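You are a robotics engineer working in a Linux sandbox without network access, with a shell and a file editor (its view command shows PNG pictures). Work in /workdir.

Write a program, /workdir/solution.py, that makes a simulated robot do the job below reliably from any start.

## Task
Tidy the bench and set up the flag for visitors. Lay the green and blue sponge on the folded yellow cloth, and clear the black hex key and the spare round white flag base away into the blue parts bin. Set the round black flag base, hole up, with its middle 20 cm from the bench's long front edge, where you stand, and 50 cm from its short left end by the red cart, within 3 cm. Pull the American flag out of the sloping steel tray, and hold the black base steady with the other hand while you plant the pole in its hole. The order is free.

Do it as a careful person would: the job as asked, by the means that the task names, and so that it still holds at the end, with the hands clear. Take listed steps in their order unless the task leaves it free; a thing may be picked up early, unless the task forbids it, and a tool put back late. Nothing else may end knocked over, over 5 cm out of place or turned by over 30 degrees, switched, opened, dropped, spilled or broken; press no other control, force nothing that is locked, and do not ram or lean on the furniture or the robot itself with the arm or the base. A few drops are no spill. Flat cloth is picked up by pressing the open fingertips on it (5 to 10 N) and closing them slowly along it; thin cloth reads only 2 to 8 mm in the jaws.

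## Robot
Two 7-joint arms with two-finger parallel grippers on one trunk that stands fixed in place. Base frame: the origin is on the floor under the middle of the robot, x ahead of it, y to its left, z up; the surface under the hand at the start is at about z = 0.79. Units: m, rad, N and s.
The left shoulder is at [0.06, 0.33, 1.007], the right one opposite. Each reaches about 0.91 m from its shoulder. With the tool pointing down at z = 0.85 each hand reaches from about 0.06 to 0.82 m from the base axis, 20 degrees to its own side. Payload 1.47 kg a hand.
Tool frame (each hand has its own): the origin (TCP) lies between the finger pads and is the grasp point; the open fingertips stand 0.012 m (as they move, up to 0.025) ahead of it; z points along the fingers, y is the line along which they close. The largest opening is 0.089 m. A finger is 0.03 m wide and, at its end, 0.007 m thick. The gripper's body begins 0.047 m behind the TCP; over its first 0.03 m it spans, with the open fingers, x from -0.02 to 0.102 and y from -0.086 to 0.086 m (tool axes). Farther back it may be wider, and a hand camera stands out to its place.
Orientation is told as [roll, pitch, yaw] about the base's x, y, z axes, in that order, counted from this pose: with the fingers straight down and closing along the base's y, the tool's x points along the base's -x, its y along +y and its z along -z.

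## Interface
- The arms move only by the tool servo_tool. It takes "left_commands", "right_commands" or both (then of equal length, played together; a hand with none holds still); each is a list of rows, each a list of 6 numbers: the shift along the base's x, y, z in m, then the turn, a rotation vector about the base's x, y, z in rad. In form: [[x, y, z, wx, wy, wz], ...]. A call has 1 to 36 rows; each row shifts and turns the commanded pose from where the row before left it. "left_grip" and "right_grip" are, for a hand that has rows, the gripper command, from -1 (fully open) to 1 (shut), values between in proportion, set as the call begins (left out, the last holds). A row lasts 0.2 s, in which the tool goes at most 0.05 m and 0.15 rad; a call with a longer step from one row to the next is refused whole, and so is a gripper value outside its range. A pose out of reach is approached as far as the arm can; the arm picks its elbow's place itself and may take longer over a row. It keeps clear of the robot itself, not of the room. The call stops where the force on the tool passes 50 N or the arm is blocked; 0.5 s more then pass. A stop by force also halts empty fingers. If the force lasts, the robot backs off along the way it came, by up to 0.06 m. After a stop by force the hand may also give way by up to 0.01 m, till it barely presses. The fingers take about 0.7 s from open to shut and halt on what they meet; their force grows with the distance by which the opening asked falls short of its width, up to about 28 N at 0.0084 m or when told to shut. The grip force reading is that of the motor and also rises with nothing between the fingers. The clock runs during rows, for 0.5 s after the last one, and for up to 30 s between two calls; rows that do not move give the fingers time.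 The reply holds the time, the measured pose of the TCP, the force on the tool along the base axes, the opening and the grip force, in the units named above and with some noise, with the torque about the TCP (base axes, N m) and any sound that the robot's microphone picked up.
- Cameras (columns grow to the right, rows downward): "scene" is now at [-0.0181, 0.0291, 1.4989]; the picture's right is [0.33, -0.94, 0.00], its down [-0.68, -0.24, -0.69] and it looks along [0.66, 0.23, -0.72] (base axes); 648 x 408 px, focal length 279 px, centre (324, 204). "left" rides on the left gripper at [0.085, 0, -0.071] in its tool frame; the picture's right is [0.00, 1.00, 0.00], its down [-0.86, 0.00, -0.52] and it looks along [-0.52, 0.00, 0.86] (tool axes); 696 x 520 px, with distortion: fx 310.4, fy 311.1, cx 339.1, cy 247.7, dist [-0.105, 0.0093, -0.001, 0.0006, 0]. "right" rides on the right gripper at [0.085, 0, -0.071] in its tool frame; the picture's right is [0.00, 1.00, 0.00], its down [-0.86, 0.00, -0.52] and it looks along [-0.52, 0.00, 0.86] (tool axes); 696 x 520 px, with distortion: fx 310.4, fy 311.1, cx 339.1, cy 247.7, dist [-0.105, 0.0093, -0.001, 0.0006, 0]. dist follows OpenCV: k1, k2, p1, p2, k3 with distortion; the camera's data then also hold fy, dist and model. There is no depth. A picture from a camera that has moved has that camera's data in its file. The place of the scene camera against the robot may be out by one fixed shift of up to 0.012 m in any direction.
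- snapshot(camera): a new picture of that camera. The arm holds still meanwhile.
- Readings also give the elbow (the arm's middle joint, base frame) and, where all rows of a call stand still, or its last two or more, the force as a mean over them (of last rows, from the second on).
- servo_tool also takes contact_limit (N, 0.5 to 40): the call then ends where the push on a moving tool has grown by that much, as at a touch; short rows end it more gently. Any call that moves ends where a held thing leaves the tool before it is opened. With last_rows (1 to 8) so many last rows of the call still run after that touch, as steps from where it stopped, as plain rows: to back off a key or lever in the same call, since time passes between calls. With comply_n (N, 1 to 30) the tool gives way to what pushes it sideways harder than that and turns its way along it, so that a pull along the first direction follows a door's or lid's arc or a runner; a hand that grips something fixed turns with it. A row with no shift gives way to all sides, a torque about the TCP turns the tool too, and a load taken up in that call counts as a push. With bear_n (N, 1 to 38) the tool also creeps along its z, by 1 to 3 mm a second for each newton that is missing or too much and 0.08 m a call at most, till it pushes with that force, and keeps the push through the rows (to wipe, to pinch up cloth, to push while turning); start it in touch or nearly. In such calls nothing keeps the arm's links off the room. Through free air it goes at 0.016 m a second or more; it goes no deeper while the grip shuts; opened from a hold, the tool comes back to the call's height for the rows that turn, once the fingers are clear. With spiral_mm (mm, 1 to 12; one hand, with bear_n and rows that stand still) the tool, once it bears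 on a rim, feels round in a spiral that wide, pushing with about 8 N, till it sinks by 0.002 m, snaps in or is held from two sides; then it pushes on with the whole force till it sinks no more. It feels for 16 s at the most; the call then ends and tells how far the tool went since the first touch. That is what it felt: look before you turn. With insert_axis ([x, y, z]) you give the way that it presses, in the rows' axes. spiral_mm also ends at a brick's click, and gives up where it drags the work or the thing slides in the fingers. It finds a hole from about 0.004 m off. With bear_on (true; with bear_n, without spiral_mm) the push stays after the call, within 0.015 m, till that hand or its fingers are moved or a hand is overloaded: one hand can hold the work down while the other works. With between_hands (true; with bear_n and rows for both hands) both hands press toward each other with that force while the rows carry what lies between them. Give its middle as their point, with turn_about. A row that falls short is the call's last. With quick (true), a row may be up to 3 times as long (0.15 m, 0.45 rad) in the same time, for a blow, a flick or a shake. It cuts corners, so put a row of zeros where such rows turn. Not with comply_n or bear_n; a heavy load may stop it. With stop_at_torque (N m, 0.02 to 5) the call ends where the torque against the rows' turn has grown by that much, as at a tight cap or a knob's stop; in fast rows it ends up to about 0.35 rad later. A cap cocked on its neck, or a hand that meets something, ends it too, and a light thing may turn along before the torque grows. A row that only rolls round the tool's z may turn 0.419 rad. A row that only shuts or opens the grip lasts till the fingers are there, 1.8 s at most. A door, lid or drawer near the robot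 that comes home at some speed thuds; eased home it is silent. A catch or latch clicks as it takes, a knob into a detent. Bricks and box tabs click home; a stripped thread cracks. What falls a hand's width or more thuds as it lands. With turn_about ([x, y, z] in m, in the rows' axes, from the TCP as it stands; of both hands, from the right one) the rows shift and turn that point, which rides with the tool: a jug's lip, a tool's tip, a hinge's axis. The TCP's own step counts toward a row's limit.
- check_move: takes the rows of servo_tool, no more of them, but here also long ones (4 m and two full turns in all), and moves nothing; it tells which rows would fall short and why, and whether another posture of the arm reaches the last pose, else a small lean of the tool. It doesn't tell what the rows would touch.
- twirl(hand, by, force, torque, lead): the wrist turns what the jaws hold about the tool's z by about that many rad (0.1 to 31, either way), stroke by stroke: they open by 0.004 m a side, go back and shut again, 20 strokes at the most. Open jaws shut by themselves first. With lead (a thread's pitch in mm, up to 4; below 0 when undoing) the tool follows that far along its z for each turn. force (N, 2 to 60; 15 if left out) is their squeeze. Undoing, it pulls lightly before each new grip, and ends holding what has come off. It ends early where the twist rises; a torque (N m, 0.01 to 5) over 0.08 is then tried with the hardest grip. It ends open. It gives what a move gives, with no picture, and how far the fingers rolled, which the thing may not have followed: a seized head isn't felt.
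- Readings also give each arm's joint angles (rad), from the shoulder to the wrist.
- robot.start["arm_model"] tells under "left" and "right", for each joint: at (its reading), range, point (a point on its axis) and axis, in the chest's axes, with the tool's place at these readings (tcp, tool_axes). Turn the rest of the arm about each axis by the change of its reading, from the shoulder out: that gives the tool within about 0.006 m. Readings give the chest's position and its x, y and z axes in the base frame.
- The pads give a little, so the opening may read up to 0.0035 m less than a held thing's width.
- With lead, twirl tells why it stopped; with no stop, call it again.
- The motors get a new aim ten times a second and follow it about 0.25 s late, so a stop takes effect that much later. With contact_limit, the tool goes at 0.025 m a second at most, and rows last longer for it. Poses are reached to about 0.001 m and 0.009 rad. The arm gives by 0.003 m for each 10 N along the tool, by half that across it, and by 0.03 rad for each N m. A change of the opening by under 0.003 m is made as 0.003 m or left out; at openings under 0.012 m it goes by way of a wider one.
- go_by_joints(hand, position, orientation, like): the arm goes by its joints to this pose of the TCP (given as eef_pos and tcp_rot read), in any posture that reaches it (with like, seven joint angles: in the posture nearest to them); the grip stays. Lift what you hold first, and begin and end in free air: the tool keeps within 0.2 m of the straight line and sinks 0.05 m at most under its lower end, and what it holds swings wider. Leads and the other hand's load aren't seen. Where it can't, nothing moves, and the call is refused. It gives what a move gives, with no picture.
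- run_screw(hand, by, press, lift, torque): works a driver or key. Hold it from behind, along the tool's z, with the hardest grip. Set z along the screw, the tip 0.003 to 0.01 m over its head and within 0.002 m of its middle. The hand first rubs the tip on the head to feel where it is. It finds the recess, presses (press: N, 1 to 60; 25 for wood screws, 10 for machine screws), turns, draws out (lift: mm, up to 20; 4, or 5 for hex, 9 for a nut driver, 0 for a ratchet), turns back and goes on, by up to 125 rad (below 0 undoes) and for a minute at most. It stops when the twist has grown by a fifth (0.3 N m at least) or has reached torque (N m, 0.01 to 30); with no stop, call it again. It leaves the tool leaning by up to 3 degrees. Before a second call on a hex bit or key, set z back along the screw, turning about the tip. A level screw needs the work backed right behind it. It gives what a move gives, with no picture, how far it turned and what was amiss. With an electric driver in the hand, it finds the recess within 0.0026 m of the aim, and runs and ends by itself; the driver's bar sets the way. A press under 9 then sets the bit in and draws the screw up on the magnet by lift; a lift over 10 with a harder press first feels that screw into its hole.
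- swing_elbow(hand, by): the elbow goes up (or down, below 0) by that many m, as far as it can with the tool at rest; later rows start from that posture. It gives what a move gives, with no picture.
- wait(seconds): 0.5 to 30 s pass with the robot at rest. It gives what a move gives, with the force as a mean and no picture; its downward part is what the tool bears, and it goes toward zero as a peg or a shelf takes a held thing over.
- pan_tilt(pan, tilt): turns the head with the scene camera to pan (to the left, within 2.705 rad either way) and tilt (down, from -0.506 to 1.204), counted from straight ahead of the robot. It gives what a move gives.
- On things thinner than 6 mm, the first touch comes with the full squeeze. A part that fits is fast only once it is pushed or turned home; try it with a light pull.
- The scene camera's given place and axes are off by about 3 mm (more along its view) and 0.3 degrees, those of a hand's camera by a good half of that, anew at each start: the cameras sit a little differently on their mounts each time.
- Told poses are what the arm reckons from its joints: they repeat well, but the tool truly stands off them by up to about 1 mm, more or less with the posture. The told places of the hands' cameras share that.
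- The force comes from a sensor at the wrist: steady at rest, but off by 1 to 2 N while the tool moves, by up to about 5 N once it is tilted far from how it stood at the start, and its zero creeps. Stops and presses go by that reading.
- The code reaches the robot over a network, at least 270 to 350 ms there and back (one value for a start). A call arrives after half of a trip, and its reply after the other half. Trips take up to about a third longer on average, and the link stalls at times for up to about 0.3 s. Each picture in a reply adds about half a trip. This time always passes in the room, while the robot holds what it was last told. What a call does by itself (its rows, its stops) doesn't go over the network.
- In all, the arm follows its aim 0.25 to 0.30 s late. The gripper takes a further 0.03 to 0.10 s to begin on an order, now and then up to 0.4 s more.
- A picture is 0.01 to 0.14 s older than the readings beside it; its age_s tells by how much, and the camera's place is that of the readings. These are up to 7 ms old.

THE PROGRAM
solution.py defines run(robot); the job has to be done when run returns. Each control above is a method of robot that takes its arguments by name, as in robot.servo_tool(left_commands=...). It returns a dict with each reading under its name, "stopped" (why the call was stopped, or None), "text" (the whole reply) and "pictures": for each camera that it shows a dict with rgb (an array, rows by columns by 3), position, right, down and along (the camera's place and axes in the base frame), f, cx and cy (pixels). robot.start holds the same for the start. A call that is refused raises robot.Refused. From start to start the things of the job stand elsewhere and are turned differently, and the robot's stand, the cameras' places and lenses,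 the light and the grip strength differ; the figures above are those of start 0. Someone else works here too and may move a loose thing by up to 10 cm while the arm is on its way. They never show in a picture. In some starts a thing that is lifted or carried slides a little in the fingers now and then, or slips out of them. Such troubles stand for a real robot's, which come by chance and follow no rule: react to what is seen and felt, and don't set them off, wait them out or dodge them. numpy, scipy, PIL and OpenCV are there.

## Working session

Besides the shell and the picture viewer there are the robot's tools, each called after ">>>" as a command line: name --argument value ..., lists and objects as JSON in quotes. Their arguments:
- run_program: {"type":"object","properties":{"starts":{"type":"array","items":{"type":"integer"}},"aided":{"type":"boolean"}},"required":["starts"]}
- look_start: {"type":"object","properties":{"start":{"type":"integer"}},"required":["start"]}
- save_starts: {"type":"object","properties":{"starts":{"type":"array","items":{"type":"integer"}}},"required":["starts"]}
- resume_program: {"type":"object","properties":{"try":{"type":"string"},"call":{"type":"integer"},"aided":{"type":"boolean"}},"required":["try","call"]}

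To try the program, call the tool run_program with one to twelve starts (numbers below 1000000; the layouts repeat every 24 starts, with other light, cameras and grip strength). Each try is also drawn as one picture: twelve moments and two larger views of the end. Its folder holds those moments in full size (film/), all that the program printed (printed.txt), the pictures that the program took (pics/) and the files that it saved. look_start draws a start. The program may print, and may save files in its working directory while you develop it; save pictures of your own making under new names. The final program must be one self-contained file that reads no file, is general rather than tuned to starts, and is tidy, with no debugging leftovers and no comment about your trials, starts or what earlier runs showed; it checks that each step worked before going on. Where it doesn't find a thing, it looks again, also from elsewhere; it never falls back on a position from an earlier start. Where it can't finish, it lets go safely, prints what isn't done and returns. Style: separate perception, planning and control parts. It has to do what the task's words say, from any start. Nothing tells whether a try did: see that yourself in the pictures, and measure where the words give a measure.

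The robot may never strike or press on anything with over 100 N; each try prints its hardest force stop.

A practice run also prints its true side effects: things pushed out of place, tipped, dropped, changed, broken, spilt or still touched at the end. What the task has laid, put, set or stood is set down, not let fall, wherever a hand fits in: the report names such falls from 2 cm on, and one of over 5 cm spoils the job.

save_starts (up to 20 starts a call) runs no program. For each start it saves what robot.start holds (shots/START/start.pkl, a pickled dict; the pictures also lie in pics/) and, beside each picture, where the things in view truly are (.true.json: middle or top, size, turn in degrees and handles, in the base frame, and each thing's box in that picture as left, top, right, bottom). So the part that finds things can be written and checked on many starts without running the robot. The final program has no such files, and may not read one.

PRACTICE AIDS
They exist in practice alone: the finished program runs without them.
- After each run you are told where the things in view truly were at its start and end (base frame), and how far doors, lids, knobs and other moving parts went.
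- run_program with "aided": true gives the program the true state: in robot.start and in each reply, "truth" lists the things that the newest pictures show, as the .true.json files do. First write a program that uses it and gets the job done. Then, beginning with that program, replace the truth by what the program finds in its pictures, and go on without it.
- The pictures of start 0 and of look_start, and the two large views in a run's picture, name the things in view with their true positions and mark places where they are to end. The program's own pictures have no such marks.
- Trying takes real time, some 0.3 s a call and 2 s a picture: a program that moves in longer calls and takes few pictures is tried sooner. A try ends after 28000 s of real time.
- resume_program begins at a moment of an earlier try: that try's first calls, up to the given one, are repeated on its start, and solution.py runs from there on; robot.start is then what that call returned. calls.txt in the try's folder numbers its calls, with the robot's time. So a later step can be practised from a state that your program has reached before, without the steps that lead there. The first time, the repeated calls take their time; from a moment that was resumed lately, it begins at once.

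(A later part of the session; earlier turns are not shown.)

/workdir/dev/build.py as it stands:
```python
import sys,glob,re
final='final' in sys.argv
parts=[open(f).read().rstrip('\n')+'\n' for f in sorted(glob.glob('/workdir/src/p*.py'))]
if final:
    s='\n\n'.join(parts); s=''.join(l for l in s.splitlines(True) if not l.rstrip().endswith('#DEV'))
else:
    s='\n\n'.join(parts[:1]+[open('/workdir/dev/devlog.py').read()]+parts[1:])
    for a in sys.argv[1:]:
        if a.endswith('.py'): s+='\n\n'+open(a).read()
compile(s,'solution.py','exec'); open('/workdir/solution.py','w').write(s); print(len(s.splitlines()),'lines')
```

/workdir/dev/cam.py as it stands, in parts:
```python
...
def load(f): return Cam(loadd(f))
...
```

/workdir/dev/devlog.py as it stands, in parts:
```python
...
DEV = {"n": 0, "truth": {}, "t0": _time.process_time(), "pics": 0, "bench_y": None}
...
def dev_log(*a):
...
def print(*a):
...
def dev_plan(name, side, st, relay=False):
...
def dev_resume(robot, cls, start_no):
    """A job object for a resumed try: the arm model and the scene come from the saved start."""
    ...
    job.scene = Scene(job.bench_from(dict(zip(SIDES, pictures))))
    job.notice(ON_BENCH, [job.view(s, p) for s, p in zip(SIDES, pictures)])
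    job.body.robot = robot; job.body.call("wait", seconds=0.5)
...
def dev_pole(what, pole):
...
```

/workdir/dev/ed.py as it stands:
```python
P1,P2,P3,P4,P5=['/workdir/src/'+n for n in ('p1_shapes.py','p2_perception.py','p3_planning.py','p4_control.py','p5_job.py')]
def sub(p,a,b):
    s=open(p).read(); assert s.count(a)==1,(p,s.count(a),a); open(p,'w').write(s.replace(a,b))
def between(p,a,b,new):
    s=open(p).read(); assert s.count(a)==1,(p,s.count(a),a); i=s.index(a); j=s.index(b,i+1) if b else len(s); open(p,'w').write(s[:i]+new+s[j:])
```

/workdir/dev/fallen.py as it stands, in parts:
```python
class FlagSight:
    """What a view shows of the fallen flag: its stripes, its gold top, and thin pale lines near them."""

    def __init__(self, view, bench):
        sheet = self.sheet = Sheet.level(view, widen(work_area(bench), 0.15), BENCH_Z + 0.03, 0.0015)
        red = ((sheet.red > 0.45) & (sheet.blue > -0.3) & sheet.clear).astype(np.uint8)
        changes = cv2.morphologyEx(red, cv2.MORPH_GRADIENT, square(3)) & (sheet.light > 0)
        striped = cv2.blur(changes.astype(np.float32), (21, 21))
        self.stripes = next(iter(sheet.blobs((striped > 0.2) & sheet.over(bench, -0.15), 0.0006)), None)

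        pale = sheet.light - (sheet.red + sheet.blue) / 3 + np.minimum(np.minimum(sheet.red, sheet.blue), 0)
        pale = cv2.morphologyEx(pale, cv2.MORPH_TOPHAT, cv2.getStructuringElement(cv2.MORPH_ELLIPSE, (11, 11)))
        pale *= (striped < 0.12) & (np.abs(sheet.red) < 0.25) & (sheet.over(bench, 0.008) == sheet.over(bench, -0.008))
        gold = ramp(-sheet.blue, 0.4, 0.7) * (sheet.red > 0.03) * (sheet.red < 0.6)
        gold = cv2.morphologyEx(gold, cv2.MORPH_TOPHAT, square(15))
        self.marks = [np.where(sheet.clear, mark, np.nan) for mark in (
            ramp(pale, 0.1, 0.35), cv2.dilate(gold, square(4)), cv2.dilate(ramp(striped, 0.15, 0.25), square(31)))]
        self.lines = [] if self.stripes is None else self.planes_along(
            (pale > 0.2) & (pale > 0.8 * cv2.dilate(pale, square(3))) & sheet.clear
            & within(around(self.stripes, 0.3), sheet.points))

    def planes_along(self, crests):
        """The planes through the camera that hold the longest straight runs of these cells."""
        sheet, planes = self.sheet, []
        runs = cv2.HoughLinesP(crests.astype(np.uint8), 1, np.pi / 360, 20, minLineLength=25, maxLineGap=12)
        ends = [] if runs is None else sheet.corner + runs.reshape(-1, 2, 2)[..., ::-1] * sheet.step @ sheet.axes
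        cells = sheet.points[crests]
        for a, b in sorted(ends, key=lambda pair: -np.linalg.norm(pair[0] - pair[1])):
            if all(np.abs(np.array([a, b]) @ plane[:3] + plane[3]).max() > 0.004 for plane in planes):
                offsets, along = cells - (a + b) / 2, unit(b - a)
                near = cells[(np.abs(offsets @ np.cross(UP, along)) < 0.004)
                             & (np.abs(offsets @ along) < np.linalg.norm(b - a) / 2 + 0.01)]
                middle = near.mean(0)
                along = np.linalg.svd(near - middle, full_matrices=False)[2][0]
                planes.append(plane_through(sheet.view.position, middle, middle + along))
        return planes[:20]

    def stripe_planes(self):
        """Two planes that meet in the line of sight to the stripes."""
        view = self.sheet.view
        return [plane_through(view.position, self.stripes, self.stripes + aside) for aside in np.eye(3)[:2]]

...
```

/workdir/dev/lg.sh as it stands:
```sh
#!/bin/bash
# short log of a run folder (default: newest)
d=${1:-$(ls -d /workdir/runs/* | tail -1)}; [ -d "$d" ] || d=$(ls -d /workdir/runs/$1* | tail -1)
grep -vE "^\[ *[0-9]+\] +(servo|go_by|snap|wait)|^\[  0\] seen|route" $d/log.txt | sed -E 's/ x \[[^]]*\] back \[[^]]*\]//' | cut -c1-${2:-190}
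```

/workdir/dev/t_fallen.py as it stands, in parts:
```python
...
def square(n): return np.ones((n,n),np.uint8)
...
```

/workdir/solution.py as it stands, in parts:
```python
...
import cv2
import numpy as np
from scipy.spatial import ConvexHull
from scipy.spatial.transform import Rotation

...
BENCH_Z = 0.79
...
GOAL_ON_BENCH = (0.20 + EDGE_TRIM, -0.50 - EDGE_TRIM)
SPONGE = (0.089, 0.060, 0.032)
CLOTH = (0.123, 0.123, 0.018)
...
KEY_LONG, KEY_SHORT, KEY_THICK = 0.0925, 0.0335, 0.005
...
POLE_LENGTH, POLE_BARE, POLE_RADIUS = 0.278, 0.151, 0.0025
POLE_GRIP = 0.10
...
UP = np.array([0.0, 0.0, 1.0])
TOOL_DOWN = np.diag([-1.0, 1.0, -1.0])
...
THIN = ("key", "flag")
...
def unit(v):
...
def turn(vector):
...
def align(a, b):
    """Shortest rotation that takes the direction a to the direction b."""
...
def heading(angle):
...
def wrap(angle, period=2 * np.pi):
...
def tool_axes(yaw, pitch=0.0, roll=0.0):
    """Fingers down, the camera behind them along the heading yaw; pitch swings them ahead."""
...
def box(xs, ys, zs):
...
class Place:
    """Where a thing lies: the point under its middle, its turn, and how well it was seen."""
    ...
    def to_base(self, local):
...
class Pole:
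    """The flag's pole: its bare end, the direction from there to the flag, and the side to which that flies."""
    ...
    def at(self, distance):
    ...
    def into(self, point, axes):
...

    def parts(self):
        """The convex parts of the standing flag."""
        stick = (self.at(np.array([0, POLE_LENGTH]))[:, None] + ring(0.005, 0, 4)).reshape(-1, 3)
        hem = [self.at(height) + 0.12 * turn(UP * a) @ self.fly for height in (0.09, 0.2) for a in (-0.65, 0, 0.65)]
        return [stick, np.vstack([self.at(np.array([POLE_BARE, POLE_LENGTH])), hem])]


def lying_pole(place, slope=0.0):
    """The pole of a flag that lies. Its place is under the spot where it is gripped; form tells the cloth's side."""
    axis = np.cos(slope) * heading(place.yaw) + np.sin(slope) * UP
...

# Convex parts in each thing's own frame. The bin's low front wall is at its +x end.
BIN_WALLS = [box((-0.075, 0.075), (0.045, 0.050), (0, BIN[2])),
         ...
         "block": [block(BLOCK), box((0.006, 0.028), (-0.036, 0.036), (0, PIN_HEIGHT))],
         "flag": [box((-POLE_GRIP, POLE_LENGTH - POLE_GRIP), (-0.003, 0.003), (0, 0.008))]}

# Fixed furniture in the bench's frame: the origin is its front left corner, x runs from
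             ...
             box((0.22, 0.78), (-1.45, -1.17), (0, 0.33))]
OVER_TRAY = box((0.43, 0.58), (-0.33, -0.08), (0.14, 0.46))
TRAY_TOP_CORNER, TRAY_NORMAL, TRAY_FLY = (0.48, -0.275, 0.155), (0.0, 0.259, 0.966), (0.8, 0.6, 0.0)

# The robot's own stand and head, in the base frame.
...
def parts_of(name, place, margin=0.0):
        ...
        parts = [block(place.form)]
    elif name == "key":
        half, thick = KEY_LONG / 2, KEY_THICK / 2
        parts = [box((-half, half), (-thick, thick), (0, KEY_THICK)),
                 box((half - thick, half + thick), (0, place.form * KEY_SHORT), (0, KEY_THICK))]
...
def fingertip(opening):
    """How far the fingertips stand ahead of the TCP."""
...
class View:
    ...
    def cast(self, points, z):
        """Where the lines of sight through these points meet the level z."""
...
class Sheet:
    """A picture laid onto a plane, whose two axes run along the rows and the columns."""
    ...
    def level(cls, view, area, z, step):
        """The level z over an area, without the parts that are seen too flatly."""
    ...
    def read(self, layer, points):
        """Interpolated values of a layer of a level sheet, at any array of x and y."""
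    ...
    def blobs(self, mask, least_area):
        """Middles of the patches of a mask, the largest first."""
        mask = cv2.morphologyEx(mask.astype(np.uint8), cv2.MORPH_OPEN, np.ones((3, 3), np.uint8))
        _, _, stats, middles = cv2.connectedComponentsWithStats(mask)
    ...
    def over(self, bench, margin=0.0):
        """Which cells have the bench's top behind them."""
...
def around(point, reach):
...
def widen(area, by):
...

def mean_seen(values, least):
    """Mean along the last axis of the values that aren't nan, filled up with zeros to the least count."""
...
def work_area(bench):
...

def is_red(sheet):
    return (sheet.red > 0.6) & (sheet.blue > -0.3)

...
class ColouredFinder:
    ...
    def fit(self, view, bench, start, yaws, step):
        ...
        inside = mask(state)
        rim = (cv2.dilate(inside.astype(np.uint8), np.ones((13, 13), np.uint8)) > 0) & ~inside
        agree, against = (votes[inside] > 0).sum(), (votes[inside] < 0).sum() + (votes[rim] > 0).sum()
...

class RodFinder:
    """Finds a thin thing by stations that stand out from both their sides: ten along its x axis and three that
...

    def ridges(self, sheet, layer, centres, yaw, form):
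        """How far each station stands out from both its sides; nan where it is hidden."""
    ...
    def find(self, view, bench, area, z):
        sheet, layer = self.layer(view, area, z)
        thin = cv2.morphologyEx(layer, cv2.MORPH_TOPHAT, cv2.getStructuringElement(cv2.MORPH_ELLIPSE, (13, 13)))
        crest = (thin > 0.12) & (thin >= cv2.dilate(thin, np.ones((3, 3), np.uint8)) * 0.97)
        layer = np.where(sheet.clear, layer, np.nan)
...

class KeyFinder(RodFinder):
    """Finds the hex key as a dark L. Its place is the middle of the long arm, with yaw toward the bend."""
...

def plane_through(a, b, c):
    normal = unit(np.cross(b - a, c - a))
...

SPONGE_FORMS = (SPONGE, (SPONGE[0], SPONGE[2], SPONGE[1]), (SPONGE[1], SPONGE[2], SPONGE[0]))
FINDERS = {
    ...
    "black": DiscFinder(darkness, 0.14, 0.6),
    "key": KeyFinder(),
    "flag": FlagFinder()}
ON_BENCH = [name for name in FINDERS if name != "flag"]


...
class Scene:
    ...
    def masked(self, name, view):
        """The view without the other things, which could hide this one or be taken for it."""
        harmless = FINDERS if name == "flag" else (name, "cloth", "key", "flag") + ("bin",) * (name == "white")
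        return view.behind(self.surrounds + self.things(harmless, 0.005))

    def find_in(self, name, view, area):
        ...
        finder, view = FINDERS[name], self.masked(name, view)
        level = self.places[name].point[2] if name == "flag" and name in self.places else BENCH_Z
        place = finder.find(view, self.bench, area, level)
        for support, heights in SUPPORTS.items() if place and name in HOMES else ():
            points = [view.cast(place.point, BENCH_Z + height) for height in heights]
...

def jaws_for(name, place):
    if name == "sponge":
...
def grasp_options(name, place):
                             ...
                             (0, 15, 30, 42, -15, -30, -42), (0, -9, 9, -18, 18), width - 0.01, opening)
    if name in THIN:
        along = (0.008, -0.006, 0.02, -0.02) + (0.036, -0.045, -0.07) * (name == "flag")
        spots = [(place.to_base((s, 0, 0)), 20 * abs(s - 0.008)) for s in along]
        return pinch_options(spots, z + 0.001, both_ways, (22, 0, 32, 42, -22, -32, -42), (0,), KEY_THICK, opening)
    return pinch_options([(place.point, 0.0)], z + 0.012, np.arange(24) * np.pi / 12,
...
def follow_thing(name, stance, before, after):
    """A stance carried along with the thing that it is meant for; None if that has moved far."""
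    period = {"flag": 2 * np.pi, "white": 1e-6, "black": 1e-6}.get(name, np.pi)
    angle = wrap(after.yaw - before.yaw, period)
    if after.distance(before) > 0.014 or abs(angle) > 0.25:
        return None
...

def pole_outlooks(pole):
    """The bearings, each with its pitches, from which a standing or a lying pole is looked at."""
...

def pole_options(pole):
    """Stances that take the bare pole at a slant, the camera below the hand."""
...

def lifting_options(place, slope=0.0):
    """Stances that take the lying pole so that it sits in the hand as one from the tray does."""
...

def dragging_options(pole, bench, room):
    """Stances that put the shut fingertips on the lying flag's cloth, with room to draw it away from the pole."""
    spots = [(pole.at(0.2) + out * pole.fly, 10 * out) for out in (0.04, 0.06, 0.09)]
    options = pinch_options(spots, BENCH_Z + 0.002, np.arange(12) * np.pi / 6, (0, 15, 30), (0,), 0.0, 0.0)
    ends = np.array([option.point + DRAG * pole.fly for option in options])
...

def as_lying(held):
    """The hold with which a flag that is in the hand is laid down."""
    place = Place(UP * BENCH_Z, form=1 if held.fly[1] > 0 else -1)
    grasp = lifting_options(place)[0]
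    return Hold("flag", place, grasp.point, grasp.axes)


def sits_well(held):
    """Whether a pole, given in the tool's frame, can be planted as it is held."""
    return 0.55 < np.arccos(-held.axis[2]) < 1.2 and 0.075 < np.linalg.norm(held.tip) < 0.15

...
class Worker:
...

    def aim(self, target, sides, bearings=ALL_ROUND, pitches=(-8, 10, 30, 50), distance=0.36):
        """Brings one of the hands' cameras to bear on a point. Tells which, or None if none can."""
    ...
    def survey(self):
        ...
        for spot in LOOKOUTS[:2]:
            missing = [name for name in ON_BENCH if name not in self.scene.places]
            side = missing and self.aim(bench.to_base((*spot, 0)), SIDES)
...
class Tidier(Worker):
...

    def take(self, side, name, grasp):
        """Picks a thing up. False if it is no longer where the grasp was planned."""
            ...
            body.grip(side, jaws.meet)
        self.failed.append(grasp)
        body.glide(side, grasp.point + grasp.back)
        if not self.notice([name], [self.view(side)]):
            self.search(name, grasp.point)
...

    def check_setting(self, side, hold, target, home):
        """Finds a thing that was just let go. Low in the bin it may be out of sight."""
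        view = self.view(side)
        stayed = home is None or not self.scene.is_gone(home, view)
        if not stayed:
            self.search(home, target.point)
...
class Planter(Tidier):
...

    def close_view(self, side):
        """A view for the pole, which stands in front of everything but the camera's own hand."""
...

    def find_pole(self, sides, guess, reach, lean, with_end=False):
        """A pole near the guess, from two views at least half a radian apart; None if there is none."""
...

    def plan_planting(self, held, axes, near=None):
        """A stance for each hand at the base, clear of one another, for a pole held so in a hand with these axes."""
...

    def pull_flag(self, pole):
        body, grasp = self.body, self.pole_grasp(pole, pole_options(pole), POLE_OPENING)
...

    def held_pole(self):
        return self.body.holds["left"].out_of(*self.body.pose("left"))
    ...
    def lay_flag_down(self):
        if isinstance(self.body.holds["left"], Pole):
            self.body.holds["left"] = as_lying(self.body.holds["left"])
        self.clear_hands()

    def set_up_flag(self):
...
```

```bash
cd /workdir; rm -rf /tmp/src_bak_d; cp -r src /tmp/src_bak_d; cat > /tmp/e.py <<'EOF'
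import sys; sys.path.insert(0,'/workdir/dev')
from ed import *
# ---------------- shapes
sub(P1,'''import numpy as np
''','''import numpy as np
from numpy.lib.stride_tricks import sliding_window_view
''')
between(P1,'''    def parts(self):
        """The convex parts of the standing flag."""''','''# Convex parts in each thing's own frame.''','''    def parts(self):
        """The convex parts of the pole and of the room that its cloth may take."""
        hem = [self.at(height) + 0.12 * turn(self.axis * a) @ self.fly
               for height in (0.09, 0.2) for a in (-0.65, 0, 0.65)]
        cores = self.at(np.array([0, POLE_LENGTH])), np.vstack([self.at(np.array([POLE_BARE, POLE_LENGTH])), hem])
        return [(core[:, None] + box(*[(-0.004, 0.004)] * 3)).reshape(-1, 3) for core in cores]


''')
sub(P1,''',
         "flag": [box((-POLE_GRIP, POLE_LENGTH - POLE_GRIP), (-0.003, 0.003), (0, 0.008))]}''','}')
sub(P1,'''OVER_TRAY = box((0.43, 0.58), (-0.33, -0.08), (0.14, 0.46))
''','''OVER_TRAY = box((0.43, 0.58), (-0.33, -0.08), (0.14, 0.46))
LOW_OVER_BENCH = box((0.0, 0.6), (-0.9, 0.0), (0.0, 0.21))
''')
# ---------------- perception
between(P2,'''class RodFinder:''','''    def ridges(self''','''class KeyFinder:
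    """Finds the hex key as a dark L, by stations that stand out from both their sides: ten on the long arm
    and three on the short one; four more, beyond its ends, must not. Its place is the middle of the long arm,
    with yaw toward the bend; its form is 1, or -1 if it lies mirrored."""
    least_quality, least_rating = 0.8, 0.5

    def __init__(self):
        half = KEY_LONG / 2
        stations = np.array([(a, 0) for a in np.linspace(0.004 - half, half - 0.012, 10)]
                            + [(half, b) for b in (0.012, 0.020, KEY_SHORT - 0.005)]
                            + [(-half - 0.01, 0), (half + 0.012, 0), (half, KEY_SHORT + 0.01), (half, -0.011)])
        across = 0.007 * np.array([(0, 1)] * 10 + [(1, 0)] * 3 + [(0, 1)] * 2 + [(1, 0)] * 2)
        self.probes = np.stack([stations, stations + across, stations - across])

    def layer(self, view, area, z):
        """A sheet, and a layer of it in which the key is a ridge."""
        sheet = Sheet.level(view, widen(area, 0.07), z + KEY_THICK / 2, 0.001)
        colour = np.maximum(np.abs(sheet.red) - 0.15, 0) + np.maximum(-sheet.blue - 0.12, 0)
        return sheet, cv2.blur(1.5 * np.clip(sheet.blue, -0.15, 0.15) - sheet.light - 2 * colour, (3, 3))

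''')
between(P2,'''class KeyFinder(RodFinder):''','''def plane_through''','')
sub(P2,'''thin = cv2.morphologyEx(layer, cv2.MORPH_TOPHAT, cv2.getStructuringElement(cv2.MORPH_ELLIPSE, (13, 13)))''','''thin = narrow_peaks(layer, 13)''')
sub(P2,'''cv2.dilate(thin, np.ones((3, 3), np.uint8))''','''cv2.dilate(thin, square(3))''')
sub(P2,'''cv2.MORPH_OPEN, np.ones((3, 3), np.uint8))''','''cv2.MORPH_OPEN, square(3))''')
sub(P2,'''np.ones((13, 13), np.uint8)''','''square(13)''')
sub(P2,'''def mean_seen(values, least):''','''def square(side):
    return np.ones((side, side), np.uint8)


def narrow_peaks(layer, width):
    """How far a layer rises over its surroundings, in features of less than this many cells across."""
    return cv2.morphologyEx(layer, cv2.MORPH_TOPHAT, cv2.getStructuringElement(cv2.MORPH_ELLIPSE, (width, width)))


def mean_seen(values, least):''')
sub(P2,'''def is_red(sheet):
    return (sheet.red > 0.6) & (sheet.blue > -0.3)''','''def is_red(sheet):
    return (sheet.red > 0.45) & (sheet.blue > -0.3)''')
sub(P2,'''SPONGE_FORMS = ''','''class FlagSight:
    """What a view shows of the fallen flag: its stripes, its gold top, and thin pale lines near them."""

    def __init__(self, view, bench):
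        sheet = self.sheet = Sheet.level(view, widen(work_area(bench), 0.15), BENCH_Z + 0.03, 0.0015)
        changes = cv2.morphologyEx((is_red(sheet) & sheet.clear).astype(np.uint8), cv2.MORPH_GRADIENT, square(3))
        striped = cv2.blur((changes & (sheet.light > 0)).astype(np.float32), (21, 21))
        self.stripes = next(iter(sheet.blobs((striped > 0.2) & sheet.over(bench, -0.15), 0.0006)), None)
        weakest_colour = sheet.light - (sheet.red + sheet.blue) / 3 + np.minimum(np.minimum(sheet.red, sheet.blue), 0)
        bench_edge = sheet.over(bench, -0.008) & ~sheet.over(bench, 0.008)
        pale = narrow_peaks(weakest_colour, 11) * ((striped < 0.12) & (np.abs(sheet.red) < 0.25) & ~bench_edge)
        gold = narrow_peaks(ramp(-sheet.blue, 0.4, 0.7) * (np.abs(sheet.red - 0.31) < 0.28), 17)
        self.marks = [np.where(sheet.clear, mark, np.nan) for mark in (
            ramp(pale, 0.1, 0.35), cv2.dilate(gold, square(4)), cv2.dilate(ramp(striped, 0.15, 0.25), square(31)))]
        crests = (pale > 0.2) & (pale > 0.8 * cv2.dilate(pale, square(3))) & sheet.clear
        self.lines = [] if self.stripes is None else self.planes_along(
            crests & within(around(self.stripes, 0.3), sheet.points))

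    def planes_along(self, crests):
        """The planes through the camera that hold the longest straight runs of these cells."""
        sheet, planes = self.sheet, []
        runs = cv2.HoughLinesP(crests.astype(np.uint8), 1, np.pi / 360, 20, minLineLength=25, maxLineGap=12)
        ends = [] if runs is None else sheet.corner + runs.reshape(-1, 2, 2)[..., ::-1] * sheet.step @ sheet.axes
        cells = sheet.points[crests]
        for a, b in sorted(ends, key=lambda pair: -np.linalg.norm(pair[0] - pair[1])):
            if all(np.abs(np.array([a, b]) @ plane[:3] + plane[3]).max() > 0.004 for plane in planes):
                offsets, along = cells - (a + b) / 2, unit(b - a)
                near = cells[(np.abs(offsets @ np.cross(UP, along)) < 0.004)
                             & (np.abs(offsets @ along) < np.linalg.norm(b - a) / 2 + 0.01)]
                middle = near.mean(0)
                along = np.linalg.svd(near - middle, full_matrices=False)[2][0]
                planes.append(plane_through(sheet.view.position, middle, middle + along))
        return planes[:20]

    def rate(self, line, stations):
        """How well the flag fits, with its stations begun at each point of a line that is spaced like them."""
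        spots = self.sheet.view.cast(line, self.sheet.corner[2])[:, :2]
        pale, gold, striped = (sliding_window_view(self.sheet.read(mark, spots), len(stations)) for mark in self.marks)
        bare = mean_seen(pale[:, (stations > 0) & (stations < POLE_BARE)], 30)
        beyond = mean_seen(pale[:, stations < -0.003], 4)
        top = mean_seen(gold[:, stations > POLE_LENGTH - 0.021], 4)
        cloth = mean_seen(striped[:, (stations > POLE_BARE) & (stations < POLE_BARE + 0.05)], 8)
        return (bare + 0.5 * top - 0.4 * beyond) * (0.4 + 0.6 * cloth)


def find_stripes(sights):
    """Where the lines of sight to the stripes meet."""
    return nearest_in([plane_through(sight.sheet.view.position, sight.stripes, sight.stripes + aside)
                       for sight in sights for aside in np.eye(3)[:2]], sights[0].stripes)


def find_fallen_flag(sights):
    """The pole, at any slope, that fits two or more sights best; None unless it fits them well."""
    stripes, stations = find_stripes(sights), np.arange(-0.021, POLE_LENGTH, 0.003)
    best, pole = 0.0, None
    for one, two in itertools.combinations(sights, 2):
        for a, b, sign in itertools.product(one.lines, two.lines, (1, -1)):
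            middle, axis = nearest_in([a, b], stripes), sign * unit(np.cross(a[:3], b[:3]) + 1e-9)
            if abs(a[:3] @ b[:3]) > 0.95 or np.linalg.norm(middle - stripes) > 0.14 or axis[2] < -0.45:
                continue
            line = middle + np.arange(-0.36, 0.22, 0.003)[:, None] * axis
            scores = sum(sight.rate(line, stations) for sight in sights)
            tips = line[:len(scores)] - stations[0] * axis
            lowest = tips[:, 2] + min(axis[2] * POLE_LENGTH, 0) - BENCH_Z
            scores *= (lowest > -0.012) & (lowest < 0.06)
            if scores.max() > best:
                aside = unit(np.cross(UP, axis))
                best, pole = scores.max(), Pole(tips[np.argmax(scores)], axis,
                                                aside if aside @ (stripes - middle) > 0 else -aside)
    dev_log("fallen fit", len(sights), round(float(best), 2), [len(s.lines) for s in sights]); pole and dev_pole("fallen", pole)  #DEV
    return pole if best > 1.9 + 0.2 * len(sights) else None


SPONGE_FORMS = ''')
sub(P2,'''    "key": KeyFinder(),
    "flag": FlagFinder()}
ON_BENCH = [name for name in FINDERS if name != "flag"]
''','''    "key": KeyFinder()}
''')
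sub(P2,'''        harmless = FINDERS if name == "flag" else (name, "cloth", "key", "flag") + ("bin",) * (name == "white")
''','''        harmless = (name, "cloth", "key") + ("bin",) * (name == "white")
''')
sub(P2,'''        level = self.places[name].point[2] if name == "flag" and name in self.places else BENCH_Z
        place = finder.find(view, self.bench, area, level)
''','''        place = finder.find(view, self.bench, area, BENCH_Z)
''')
# ---------------- planning
sub(P3,'''    if name in THIN:
        along = (0.008, -0.006, 0.02, -0.02) + (0.036, -0.045, -0.07) * (name == "flag")
        spots = [(place.to_base((s, 0, 0)), 20 * abs(s - 0.008)) for s in along]
''','''    if name == "key":
        spots = [(place.to_base((s, 0, 0)), 20 * abs(s - 0.008)) for s in (0.008, -0.006, 0.02, -0.02)]
''')
sub(P3,'''def jaws_for(name, place):''','''def jaws_for(name, place=None):''')
sub(P3,'''    period = {"flag": 2 * np.pi, "white": 1e-6, "black": 1e-6}.get(name, np.pi)
    angle = wrap(after.yaw - before.yaw, period)
''','''    angle = 0.0 if name in ("white", "black") else wrap(after.yaw - before.yaw, np.pi)
''')
between(P3,'''def pole_outlooks(pole):''','''def pole_options(pole):''','')
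between(P3,'''def lifting_options(place''','''def dragging_options''','''def lifting_options(pole, for_planting):
    """Stances that take a fallen pole from above: so that it sits as one from the tray does, or in any way."""
    yaw, slope = np.arctan2(pole.axis[1], pole.axis[0]), np.degrees(np.arcsin(pole.axis[2]))
    if for_planting:
        shifts, ways = (0, -0.015, 0.015, 0.03), [(yaw, slope - np.array([42, 34, 27]))]
    else:
        pitches = np.array([22, 0, 32, 42, -22, -32, -42])
        shifts, ways = (0.03, 0.01, -0.015, -0.045, -0.07), [(yaw, pitches + slope), (yaw + np.pi, pitches - slope)]
    options = []
    for shift, (bearing, pitches) in itertools.product(shifts, ways):
        spot = pole.at(POLE_GRIP + shift)
        floor = BENCH_Z + 0.001 if spot[2] < BENCH_Z + 0.012 else spot[2] - POLE_RADIUS
        options += pinch_options([(spot, 25 * abs(shift - shifts[0]))], floor, [bearing], pitches, (0,),
                                 2 * POLE_RADIUS, jaws_for("flag").meet)
    return options


''')
sub(P3,'''    spots = [(pole.at(0.2) + out * pole.fly, 10 * out) for out in (0.04, 0.06, 0.09)]
''','''    spots = [(pole.at(0.2) + out * pole.fly, 10 * out) for out in (0.04, 0.06, 0.09)]
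''')
between(P3,'''def as_lying(held):''','''def sits_well''','''def as_lying(held):
    """The hold with which a pole, given in the tool's frame, is laid down level."""
    axis = TOOL_DOWN @ held.axis
    axes = align(axis, unit(axis * (1, 1, 0))) @ TOOL_DOWN
    under = axes @ held.at(POLE_GRIP) - UP * POLE_RADIUS
    under[2] = min(under[2], (box((-0.015, 0.015), (0,), (fingertip(0),)) @ axes.T)[:, 2].min())
    return Hold("flag", Place(under, np.arctan2(axis[1], axis[0])), np.zeros(3), axes)


''')
# ---------------- job
s=open(P5).read(); s=s.replace('ON_BENCH, [','FINDERS, [').replace('for name in ON_BENCH','for name in FINDERS'); open(P5,'w').write(s)
between(P5,'''    def take(self, side, name, grasp):''','''        self.failed.append(grasp)
        body.glide(side, grasp.point + grasp.back)
''','''    def descend(self, side, name, grasp):
        """Brings the open fingers down round a thing, for a thin one not quite. False if they meet something."""
        self.body.glide(side, grasp.point + grasp.back, grasp.axes)
        return self.body.glide(side, grasp.point + UP * 0.005 * (name in THIN), step=0.004, limit=4)

    def close_on(self, side, name, grasp):
        """Shuts the fingers, for a thin thing right down on what it lies on. Tells whether they hold it."""
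        body, jaws = self.body, jaws_for(name, self.scene.places.get(name))
        if name in THIN:
            body.glide(side, grasp.point - UP * 0.005, step=0.001, limit=3)
            body.shift(side, -UP * 0.0012)
        body.grip(side, jaws.squeeze)
        if body.grips(side) and body.width(side) < jaws.widest:
            return True
        body.grip(side, jaws.meet)
        return False

    def take(self, side, name, grasp):
        """Picks a thing up. False if it is no longer where the grasp was planned."""
        body = self.body
        self.go_to(side, grasp, jaws_for(name, self.scene.places[name]).meet)
        grasp = self.check_place(side, name, grasp)
        if grasp is None:
            return False
        if (self.descend(side, name, grasp) and not self.scene.is_gone(name, self.view(side))
                and self.close_on(side, name, grasp)):
            body.holds[side] = Hold(name, self.scene.places.pop(name), *body.pose(side))
            body.shift(side, grasp.back * 0.012 / grasp.back[2], step=0.004)
            return True
''')
sub(P5,'''    def aim(self, target''','''    def go_to(self, side, stance, opening):
        """Brings a hand, so far open, to the way back from a stance; the other one makes room."""
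        self.park(other(side))
        self.body.grip(side, opening)
        self.travel(side, stance.joints)

    def aim(self, target''')
between(P5,'''    def find_pole(self, sides''','''    def plan_planting''','''    def find_pole(self, sides, guess, reach, lean):
        """A standing pole near the guess, from two views at least half a radian apart; None if there is none."""
        planes = []
        for bearing in (-0.75, -0.1, 0.35, -1.05, -0.4, 0.6, 1.2):
            side = self.aim(guess.at(0.09), sides, [bearing], (54, 45, 62), 0.27)
            plane = side and sight_pole(self.close_view(side), guess, (0.035, 0.15), reach, lean)
            if plane is None:
                continue
            for earlier in reversed(planes):
                if abs(earlier[:3] @ plane[:3]) < 0.88:
                    return pole_in([earlier, plane], guess)
            planes.append(plane)
        return None

    def flag_outlooks(self, sights):
        """Points to look at, each with its bearings: all over the bench till stripes are seen, then those."""
        for spot in (GOAL_ON_BENCH, *LOOKOUTS):
            if not sights:
                yield self.scene.bench.to_base((*spot, 0)), ALL_ROUND
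        for bearing in (-0.9, 0.9, -1.9, 1.9, 0.0, np.pi, -1.4, 1.4):
            if sights:
                yield find_stripes(sights[-3:]), [bearing]

    def search_flag(self):
        """Finds the fallen flag. Till then the arms keep above the height to which it may lean."""
        scene, known, sights = self.scene, self.scene.flag_solids, []
        scene.flag_solids = known + [scene.bench.to_base(LOW_OVER_BENCH)]
        try:
            for target, bearings in self.flag_outlooks(sights):
                side = self.aim(target, self.free_hands(), bearings, (12, 25, -5), 0.43)
                sight = side and FlagSight(self.view(side), scene.bench)
                dev_log("stripes", bearings[:1], side, sight and sight.stripes)  #DEV
                if sight and sight.stripes is not None:
                    sights.append(sight)
                    pole = find_fallen_flag(sights[-3:])
                    if pole:
                        known, self.flag_left_tray = pole.parts(), True
                        return pole
            raise Mishap("the flag was not found")
        finally:
            scene.flag_solids = known

''')
between(P5,'''    def pull_flag(self, pole):''','''    def held_pole(self):''','''    def approach_pole(self, side, pole, grasp, opening):
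        """Brings a hand near the pole and looks where that really is. Tells the pole and the corrected grasp."""
        dev_plan("pole", side, grasp)  #DEV
        self.go_to(side, grasp, opening)
        plane = sight_pole(self.close_view(side), pole, (0.04, 0.14), 0.012, 0.08)
        if plane is None:
            self.failed.append(grasp)
            raise Mishap("the pole is not where it seemed to be")
        seen, distance = pole_in([plane], pole), (grasp.point - pole.tip) @ pole.axis
        return seen, replace(grasp, point=grasp.point + seen.at(distance) - pole.at(distance))

    def pull_flag(self, pole):
        """Pulls the flag out of the tray along its pole, and takes it out from over the tray."""
        body, grasp = self.body, self.pole_grasp(pole, pole_options(pole), POLE_OPENING)
        if grasp is None:
            raise Mishap("the flag is out of reach")
        dev_pole("in tray", pole)  #DEV
        pole, grasp = self.approach_pole("left", pole, grasp, POLE_OPENING)
        if body.glide("left", grasp.point, step=0.004, limit=3):
            body.grip("left", 0.0)
            if body.grips("left") and body.width("left") < jaws_for("flag").widest:
                body.holds["left"] = pole.into(*body.pose("left"))
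                if body.shift("left", pole.axis * 0.06, step=0.004, limit=12):
                    self.scene.flag_solids, self.flag_left_tray = [], True
                    body.shift("left", -0.13 * heading(self.scene.bench.yaw), step=0.015)
                    return
        self.failed.append(grasp)
        body.let_go("left", POLE_OPENING)
        body.shift("left", grasp.back, step=0.01)
        raise Mishap("the pole could not be pulled out")

    def lift_flag(self, side, pole, grasp):
        """Picks the fallen flag up; one that leans steeply is drawn out along its pole."""
        body = self.body
        pole, grasp = self.approach_pole(side, pole, grasp, jaws_for("flag").meet)
        if not (self.descend(side, "flag", grasp) and self.close_on(side, "flag", grasp)):
            self.failed.append(grasp)
            body.glide(side, grasp.point + grasp.back)
            raise Mishap("the pole could not be picked up")
        body.holds[side], self.scene.flag_solids = pole.into(*body.pose(side)), []
        body.shift(side, 0.05 * (pole.axis if pole.axis[2] > 0.4 else UP), step=0.004, limit=10)

    def drag_flag(self, side, pole, stance):
        """Draws the lying flag by its cloth away from what keeps the fingers off its pole."""
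        dev_plan("drag", side, stance)  #DEV
        self.failed.append(stance)
        self.go_to(side, stance, 0.0)
        if self.body.glide(side, stance.point + UP * 0.012, step=0.004, limit=4):
            self.body.glide(side, stance.point - UP * 0.006, step=0.001, limit=4)
            self.body.shift(side, DRAG * pole.fly, step=0.004, limit=15)
        self.clear_hands()

    def best_hand(self, opening, options):
        """The free hand that takes one of the stances at the flag best, and that stance; or twice None."""
        choices = [(side, stance) for side in self.free_hands()
                   for stance in self.stances(side, Hand(opening), self.room(side, ("flag",), True), options)[:1]]
        return min(choices, key=lambda choice: choice[1].cost, default=(None, None))

    def recover_flag(self, pole):
        """Picks the fallen flag up. Where the left hand can't take it as it needs it, it is moved first."""
        opening = jaws_for("flag").meet
        grasp = self.pole_grasp(pole, lifting_options(pole, for_planting=True), opening)
        if grasp:
            self.lift_flag("left", pole, grasp)
            return self.rise("left")
        side, grasp = self.best_hand(opening, lifting_options(pole, for_planting=False))
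        if side:
            self.lift_flag(side, pole, grasp)
            return self.lay_flag_down()
        side, stance = self.best_hand(0.0, dragging_options(pole, self.scene.bench, self.room("left", ("flag",), True)))
        if side:
            return self.drag_flag(side, pole, stance)
        raise Mishap("no hand can get at the flag")

    def fetch_flag(self):
        """Goes for the flag: in the tray as long as it may be there, else on the bench."""
        pole = not self.flag_left_tray and self.find_pole(["left"], self.scene.upright_in_tray(), 0.09, 0.25)
        if pole:
            self.scene.flag_solids = pole.parts()
            self.pull_flag(pole)
        else:
            self.recover_flag(self.search_flag())

''')
sub(P5,'''        if isinstance(self.body.holds["left"], Pole):
            self.body.holds["left"] = as_lying(self.body.holds["left"])
        self.clear_hands()
''','''        for side, hold in self.body.holds.items():
            if isinstance(hold, Pole):
                self.body.holds[side] = as_lying(hold)
        self.clear_hands()
''')
sub(P5,'''    def close_view(self, side):''','''    def check_setting(self, side, hold, target, home):
        if hold.name != "flag":
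            super().check_setting(side, hold, target, home)

    def close_view(self, side):''')
EOF
python3 /tmp/e.py && sed -i 's/job.notice(ON_BENCH/job.notice(FINDERS/' dev/devlog.py
cat > dev/exp12.py <<'EOF'
def run(robot):
    """Drop practice: lets the flag fall at given spots, and recovers it each time."""
    import json
    args = json.load(open("/workdir/dev/exp_args.json"))
    job = dev_resume(robot, Job, args["start"]); sc, body = job.scene, job.body
    sc.places.pop("key", None); sc.places.pop("white", None)
    sc.places["sponge"] = Place(sc.places["cloth"].point + UP * CLOTH[2], 0.0, 1.0, SPONGE)
    sc.places["black"] = Place(sc.goal())
    job.undone = {"flag": "no"}
    if args.get("fallen"): job.flag_left_tray = True; sc.flag_solids = []
    drops, plant = list(args["drops"]), job.plant
    def dropping():
        if drops:
            x, y, z, bearing = drops.pop(0); t = sc.bench.to_base((x, y, z))
            st = job.stances("left", body.hand("left"), job.room("left", alone=True), [Stance(t, tool_axes(bearing + d, SLANT), np.zeros(3), abs(d)) for d in (0, -.3, .3, -.6, .6, -1, 1)], near=body.joints("left"))
            job.park("right")
            if st: job.travel("left", st[0].joints)
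            dev_log("DROP", x, y, z, bearing, bool(st))
            body.grip("left", 0.03)
        return plant()
    job.plant = dropping
    for _ in range(3): job.attempt(("flag",))
    job.make_safe(); print(job.undone)
EOF
echo '{"start":5,"fallen":1,"drops":[[0.33,-0.35,0.28,0.0],[0.22,-0.55,0.22,0.3],[0.16,-0.42,0.22,-0.4]]}' > dev/exp_args.json; python3 dev/build.py dev/exp12.py; python3 -m pyflakes solution.py 2>/dev/null | head; grep -n "lying_pole\|ON_BENCH\b\|RodFinder\|places\[\"flag\"\]" solution.py
```

```text
2544 lines
25:GOAL_ON_BENCH = (0.20 + EDGE_TRIM, -0.50 - EDGE_TRIM)
961:        return self.bench.to_base((*GOAL_ON_BENCH, 0))
2158:        for spot in (GOAL_ON_BENCH, *LOOKOUTS):
```

>>> resume_program --try "032_start53" --call 100 --aided true

```text
start 53: the program ran to its end; ended at 790 s after 206 calls; force stops 0; side effects: flag was dropped, not set down; picture: runs/035_start53/film.png
truly, at the start (base frame, m): sponge middle [0.801, 0.194, 0.806]; folded cleaning cloth middle [0.32, 0.571, 0.8], turned -135.0 degrees; flag desk stand middle [0.615, 0.18, 0.806], turned -90.0 degrees; demo bench top [0.64, -0.01, 0.79], turned -90.0 degrees; small american flag middle [0.728, 0.432, 1.081], turned 124.0 degrees; black stand's hole top [0.615, 0.18, 0.797], turned -90.0 degrees; flag desk stand middle [0.585, 0.483, 0.806], turned 170.0 degrees; parts bin middle [0.338, 0.239, 0.822], turned 159.0 degrees; hex key middle [0.475, 0.512, 0.792], turned -124.0 degrees
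truly, at the end (base frame, m): sponge middle [0.323, 0.574, 0.826]; folded cleaning cloth middle [0.32, 0.571, 0.8], turned -135.0 degrees; flag desk stand middle [0.457, 0.187, 0.806], turned -121.0 degrees; demo bench top [0.64, -0.01, 0.79], turned -90.0 degrees; small american flag middle [0.458, 0.182, 0.937], turned -48.0 degrees; black stand's hole top [0.457, 0.187, 0.797], turned -121.0 degrees; flag desk stand middle [0.336, 0.243, 0.821], turned 85.0 degrees; parts bin middle [0.338, 0.239, 0.822], turned 159.0 degrees; hex key middle [0.35, 0.23, 0.796], turned -111.0 degrees; flag cloth middle [0.439, 0.132, 0.989], its own corners [[0.461, 0.178, 0.949], [0.425, 0.058, 0.953], [0.38, 0.102, 1.033], [0.462, 0.173, 1.05]], 46% lying open; bolt middle [0.357, 0.232, 0.803], turned -108.0 degrees; locating pin middle [0.633, 0.007, 0.845], turned -90.0 degrees; locating pin middle [0.633, -0.011, 0.845], turned -90.0 degrees; pin block middle [0.615, -0.02, 0.803], turned -90.0 degrees; locating pin middle [0.633, -0.029, 0.845], turned -90.0 degrees; locating pin middle [0.633, -0.047, 0.845], turned -90.0 degrees
truly, parts that move: kitchen scale tare button slides from 0 (shut) to 2 (open) mm: -0 at the start, -0 to -0 on the way, -0 at the end; button slides from 0 (shut) to 2 (open) mm: -0 at the start, -0 to -0 on the way, -0 at the end; turntable plate turns from 0 (shut) to 360 (open) degrees: 0 at the start, 0 to 0 on the way, 0 at the end
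With the flag: the left hand lost what it held.
With the flag: the left hand lost what it held.
With the flag: the left hand lost what it held.
With the flag: the left hand lost what it held.
In clearing the hands: there is no free way for the right arm.
{}
```

```bash
cd /workdir; dev/lg.sh 035_start53 210 | grep -v "base line\|rate \|tip 0\|arrived"
```

```text
[  3] stripes [0.] left None
[  7] stripes [0.] right None
[ 11] stripes [0.] left [0.67   0.4929 0.82  ]
[ 11] fallen fit 1 0.0 [5]
[ 13] stripes [-0.9] left [0.6002 0.5287 0.82  ]
[ 13] fallen fit 2 1.71 [5, 7]
[ 13] pole fallen [0.6876 0.3324 0.8142] [ 0.0466  0.9905 -0.1294] centre [0.6941 0.4701 0.7962] truth ([0.696, 0.468, 0.793], 90) [0.463, 0.189, 0.797]
[ 15] stripes [0.9] left [0.5954 0.508  0.82  ]
[ 15] fallen fit 3 3.93 [5, 7, 6]
[ 15] pole fallen [0.6995 0.3284 0.7883] [-0.0146  0.9999  0.0089] centre [0.6975 0.4674 0.7895] truth ([0.696, 0.468, 0.793], 90) [0.463, 0.189, 0.797]
[ 15] PLAN pole left  cost 3.91 [0.6991 0.3538 0.8201] z [-0.01  0.54 -0.84] q [ 0.31  0.78 -0.06  1.08 -0.51  1.47 -1.19]
[ 19] pole line rival 0.0 0.0495 0.5 seen 0.1 off 0.0025 slope -0.009
[ 25] PLAN flag low left  cost 0.5 [ 0.4033 -0.0809  0.8232] z [-0.    0.53 -0.85] q [ 0.7   0.73  0.52  1.15 -0.56  1.86 -0.38]
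[ 30] set down at -0.004
[ 35] stripes [0.] left [0.3678 0.0849 0.82  ]
[ 35] fallen fit 1 0.0 [3]
[ 39] stripes [-0.9] right [0.3521 0.0965 0.82  ]
[ 39] fallen fit 2 2.5 [3, 9]
[ 39] pole fallen [ 0.4048 -0.1089  0.7966] [ 0.0003  1.     -0.0031] centre [0.4048 0.0301 0.7962] truth ([0.403, 0.033, 0.793], 90) [0.463, 0.189, 0.797]
[ 39] PLAN pole left  cost 1.59 [ 0.4048 -0.0009  0.8195] z [-0.   -0.67 -0.74] q [ 2.02 -0.7  -1.43  2.52 -0.16  0.34 -0.94]
[ 45] pole line rival 0.0028 0.0448 0.45 seen 0.1 off 0.0023 slope 0.009
[ 53] DROP 0.33 -0.35 0.28 0.0 True
[ 54] PRINT With the flag: the left hand lost what it held.
[ 56] stripes [0.] left [0.6972 0.2608 0.82  ]
[ 56] fallen fit 1 0.0 [15]
[ 58] stripes [-0.9] left [0.6846 0.2943 0.82  ]
[ 58] fallen fit 2 1.88 [15, 9]
[ 58] pole fallen [0.5111 0.3916 0.7921] [ 0.9783 -0.2071  0.0098] centre [0.6471 0.3628 0.7935] truth ([0.645, 0.36, 0.793], 90) [0.463, 0.189, 0.797]
[ 60] stripes [0.9] left [0.693  0.2764 0.82  ]
[ 60] fallen fit 3 3.21 [15, 9, 11]
[ 60] pole fallen [0.5108 0.3917 0.7921] [ 0.9783 -0.2071  0.0098] centre [0.6468 0.3629 0.7935] truth ([0.645, 0.36, 0.793], 90) [0.463, 0.189, 0.797]
[ 60] PLAN pole left  cost 0.08 [0.6369 0.365  0.8197] z [ 0.38 -0.08 -0.92] q [-0.11  0.17  0.03  2.08  0.21  0.52  2.69]
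[ 64] pole line rival 0.0036 0.0371 0.48 seen 0.078 off -0.0021 slope 0.009
[ 70] PLAN flag low left  cost 0.44 [ 0.478  -0.0009  0.8183] z [ 0.19 -0.33 -0.93] q [0.62 0.03 0.01 2.21 0.29 0.56 2.51]
[ 75] set down at 0.0007
[ 80] stripes [0.] left [ 0.4347 -0.058   0.82  ]
[ 80] fallen fit 1 0.0 [10]
[ 84] stripes [-0.9] right [ 0.4599 -0.0913  0.82  ]
[ 84] fallen fit 2 1.85 [10, 17]
[ 84] pole fallen [0.4116 0.1196 0.7932] [ 0.4874 -0.8725  0.0345] centre [ 0.4794 -0.0017  0.798 ] truth ([0.483, -0.009, 0.793], 90) [0.463, 0.189, 0.797]
[ 86] stripes [0.9] right [ 0.4581 -0.1071  0.82  ]
[ 86] fallen fit 3 3.15 [10, 17, 20]
[ 86] pole fallen [0.4129 0.1157 0.7965] [ 0.4923 -0.8703  0.0142] centre [ 0.4813 -0.0053  0.7985] truth ([0.483, -0.009, 0.793], 90) [0.463, 0.189, 0.797]
[ 86] PLAN pole left  cost 3.11 [0.4659 0.0219 0.8196] z [-0.32  0.57 -0.75] q [ 1.04  0.89 -0.56  0.98  0.09  2.01  2.62]
[ 91] pole line rival 0.0023 0.0459 0.46 seen 0.1 off 0.0005 slope 0.009
[101] DROP 0.22 -0.55 0.22 0.3 True
[102] PRINT With the flag: the left hand lost what it held.
[104] stripes [0.] left [0.6632 0.0984 0.82  ]
[104] fallen fit 1 0.0 [8]
[106] stripes [-0.9] left [0.6608 0.0968 0.82  ]
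[106] fallen fit 2 1.18 [8, 11]
[106] pole fallen [0.7076 0.0052 0.7935] [-0.4673  0.6874  0.556 ] centre [0.6426 0.1007 0.8708] truth ([0.587, 0.07, 0.803], 86) [0.463, 0.189, 0.797]
[110] stripes [0.9] right [0.6547 0.0998 0.82  ]
[110] fallen fit 3 3.71 [8, 11, 13]
[110] pole fallen [0.4574 0.1275 0.7918] [ 0.9181 -0.3881  0.0807] centre [0.585  0.0735 0.803 ] truth ([0.587, 0.07, 0.803], 86) [0.463, 0.189, 0.797]
[110] PLAN pole left  cost 3.6 [0.5364 0.0941 0.8197] z [-0.35  0.15 -0.92] q [ 0.07  0.65  0.57  1.3  -0.26  1.66 -2.91]
[115] pole line rival 0.0002 0.0445 0.44 seen 0.1 off -0.0013 slope 0.001
[123] DROP 0.16 -0.42 0.22 -0.4 True
[124] PRINT With the flag: the left hand lost what it held.
[126] stripes [0.] left [0.6089 0.2472 0.82  ]
[126] fallen fit 1 0.0 [18]
[128] stripes [-0.9] left [0.6255 0.2674 0.82  ]
[128] fallen fit 2 2.1 [18, 6]
[128] pole fallen [0.4333 0.2208 0.7932] [ 0.8868  0.461  -0.0331] centre [0.5566 0.2848 0.7886] truth ([0.559, 0.284, 0.793], 90) [0.463, 0.189, 0.797]
[130] stripes [0.9] left [0.6383 0.2573 0.82  ]
[130] fallen fit 3 3.1 [18, 6, 18]
[130] pole fallen [0.4327 0.2204 0.7932] [ 0.8868  0.461  -0.0331] centre [0.556  0.2845 0.7886] truth ([0.559, 0.284, 0.793], 90) [0.463, 0.189, 0.797]
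[130] PLAN pole left  cost 2.21 [0.5244 0.2681 0.82  ] z [-0.43 -0.22 -0.88] q [-0.51  0.46  0.64  1.64  0.02  1.55 -2.53]
[133] pole line rival 0.0 0.0433 0.43 seen 0.1 off -0.0007 slope 0.014
[140] PRINT With the flag: the left hand lost what it held.
[144] stripes [0.] left [0.6159 0.246  0.82  ]
[144] fallen fit 1 0.0 [16]
[146] stripes [-0.9] left [0.6091 0.2707 0.82  ]
[146] fallen fit 2 2.06 [16, 8]
[146] pole fallen [0.4108 0.2358 0.7903] [0.9033 0.4289 0.0111] centre [0.5364 0.2954 0.7918] truth ([0.539, 0.294, 0.793], 90) [0.463, 0.189, 0.797]
[148] stripes [0.9] left [0.6195 0.2582 0.82  ]
[148] fallen fit 3 3.12 [16, 8, 16]
[148] pole fallen [0.4099 0.2361 0.7919] [ 0.9088  0.4167 -0.023 ] centre [0.5362 0.294  0.7887] truth ([0.539, 0.294, 0.793], 90) [0.463, 0.189, 0.797]
[148] PLAN pole left  cost 1.92 [0.5037 0.2791 0.82  ] z [-0.43 -0.2  -0.88] q [-0.54  0.38  0.64  1.73  0.02  1.53 -2.61]
[151] pole line rival 0.0 0.0442 0.44 seen 0.1 off -0.001 slope 0.007
[158] PLAN steady right  cost 0.19 [0.4703 0.1781 0.837 ] z [-0.56  0.47 -0.68] q [0.48 0.94 0.12 0.94 0.68 1.56 1.16]
[158] PLAN plant left  cost 3.97 [0.4423 0.1654 0.9005] z [ 0.77  0.45 -0.45] q [ 1.21 -0.29 -0.04  2.57 -1.14  1.37 -0.9 ]
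[165] seen black [0.4622 0.1906 0.79  ] yaw 0 q 0.70 None err [-0.8  1.6] tyaw -105.0 tilt 0
[168] pole line rival 0.0011 0.0468 0.71 seen 0.066 off 0.0018 slope -0.019
[168] pole line rival 0.0 0.0402 0.61 seen 0.066 off 0.002 slope 0.028
[168] pole held [0.4647 0.1808 0.8869] [-0.0099 -0.0271  0.9996] centre [0.4634 0.1771 1.0259] truth ([0.464, 0.177, 1.023], 2) [0.463, 0.189, 0.797]
[173] base in sight 0.7916666666666666
[173] seen black [0.4565 0.1881 0.79  ] yaw 0 q 1.00 None err [-0.5  1.1] tyaw -121.0 tilt 0
[177] pole line rival 0.0 0.0455 0.69 seen 0.066 off 0.0003 slope -0.002
[177] pole line rival 0.0 0.0321 0.67 seen 0.048 off -0.0002 slope 0.0
[177] pole held [0.4576 0.1892 0.8337] [-0.0037 -0.0009  1.    ] centre [0.4571 0.1891 0.9727] truth ([0.457, 0.189, 0.971], 1) [0.457, 0.187, 0.797]
[179] tap [-3.2302  2.6138  2.4553]
[182] tap [ 3.5625 -3.3305  2.6546]
[185] tap [-0.5276 -0.2683  2.3064]
[188] tap [ 1.5189  0.153  -3.5183]
[189] depth 0.024124687814948143 True
[201] pole line rival 0.0094 0.0666 0.58 seen 0.115 off -0.0018 slope -0.025
[206] pole line rival 0.0012 0.0685 0.6 seen 0.115 off -0.0041 slope -0.042
[206] pole standing [0.4588 0.1878 0.8002] [ 0.0042 -0.0463  0.9989] centre [0.4594 0.1813 0.939 ] truth ([0.458, 0.182, 0.937], 3) [0.457, 0.187, 0.797]
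[206] PRINT In clearing the hands: there is no free way for the right arm.
[206] PRINT {}
```

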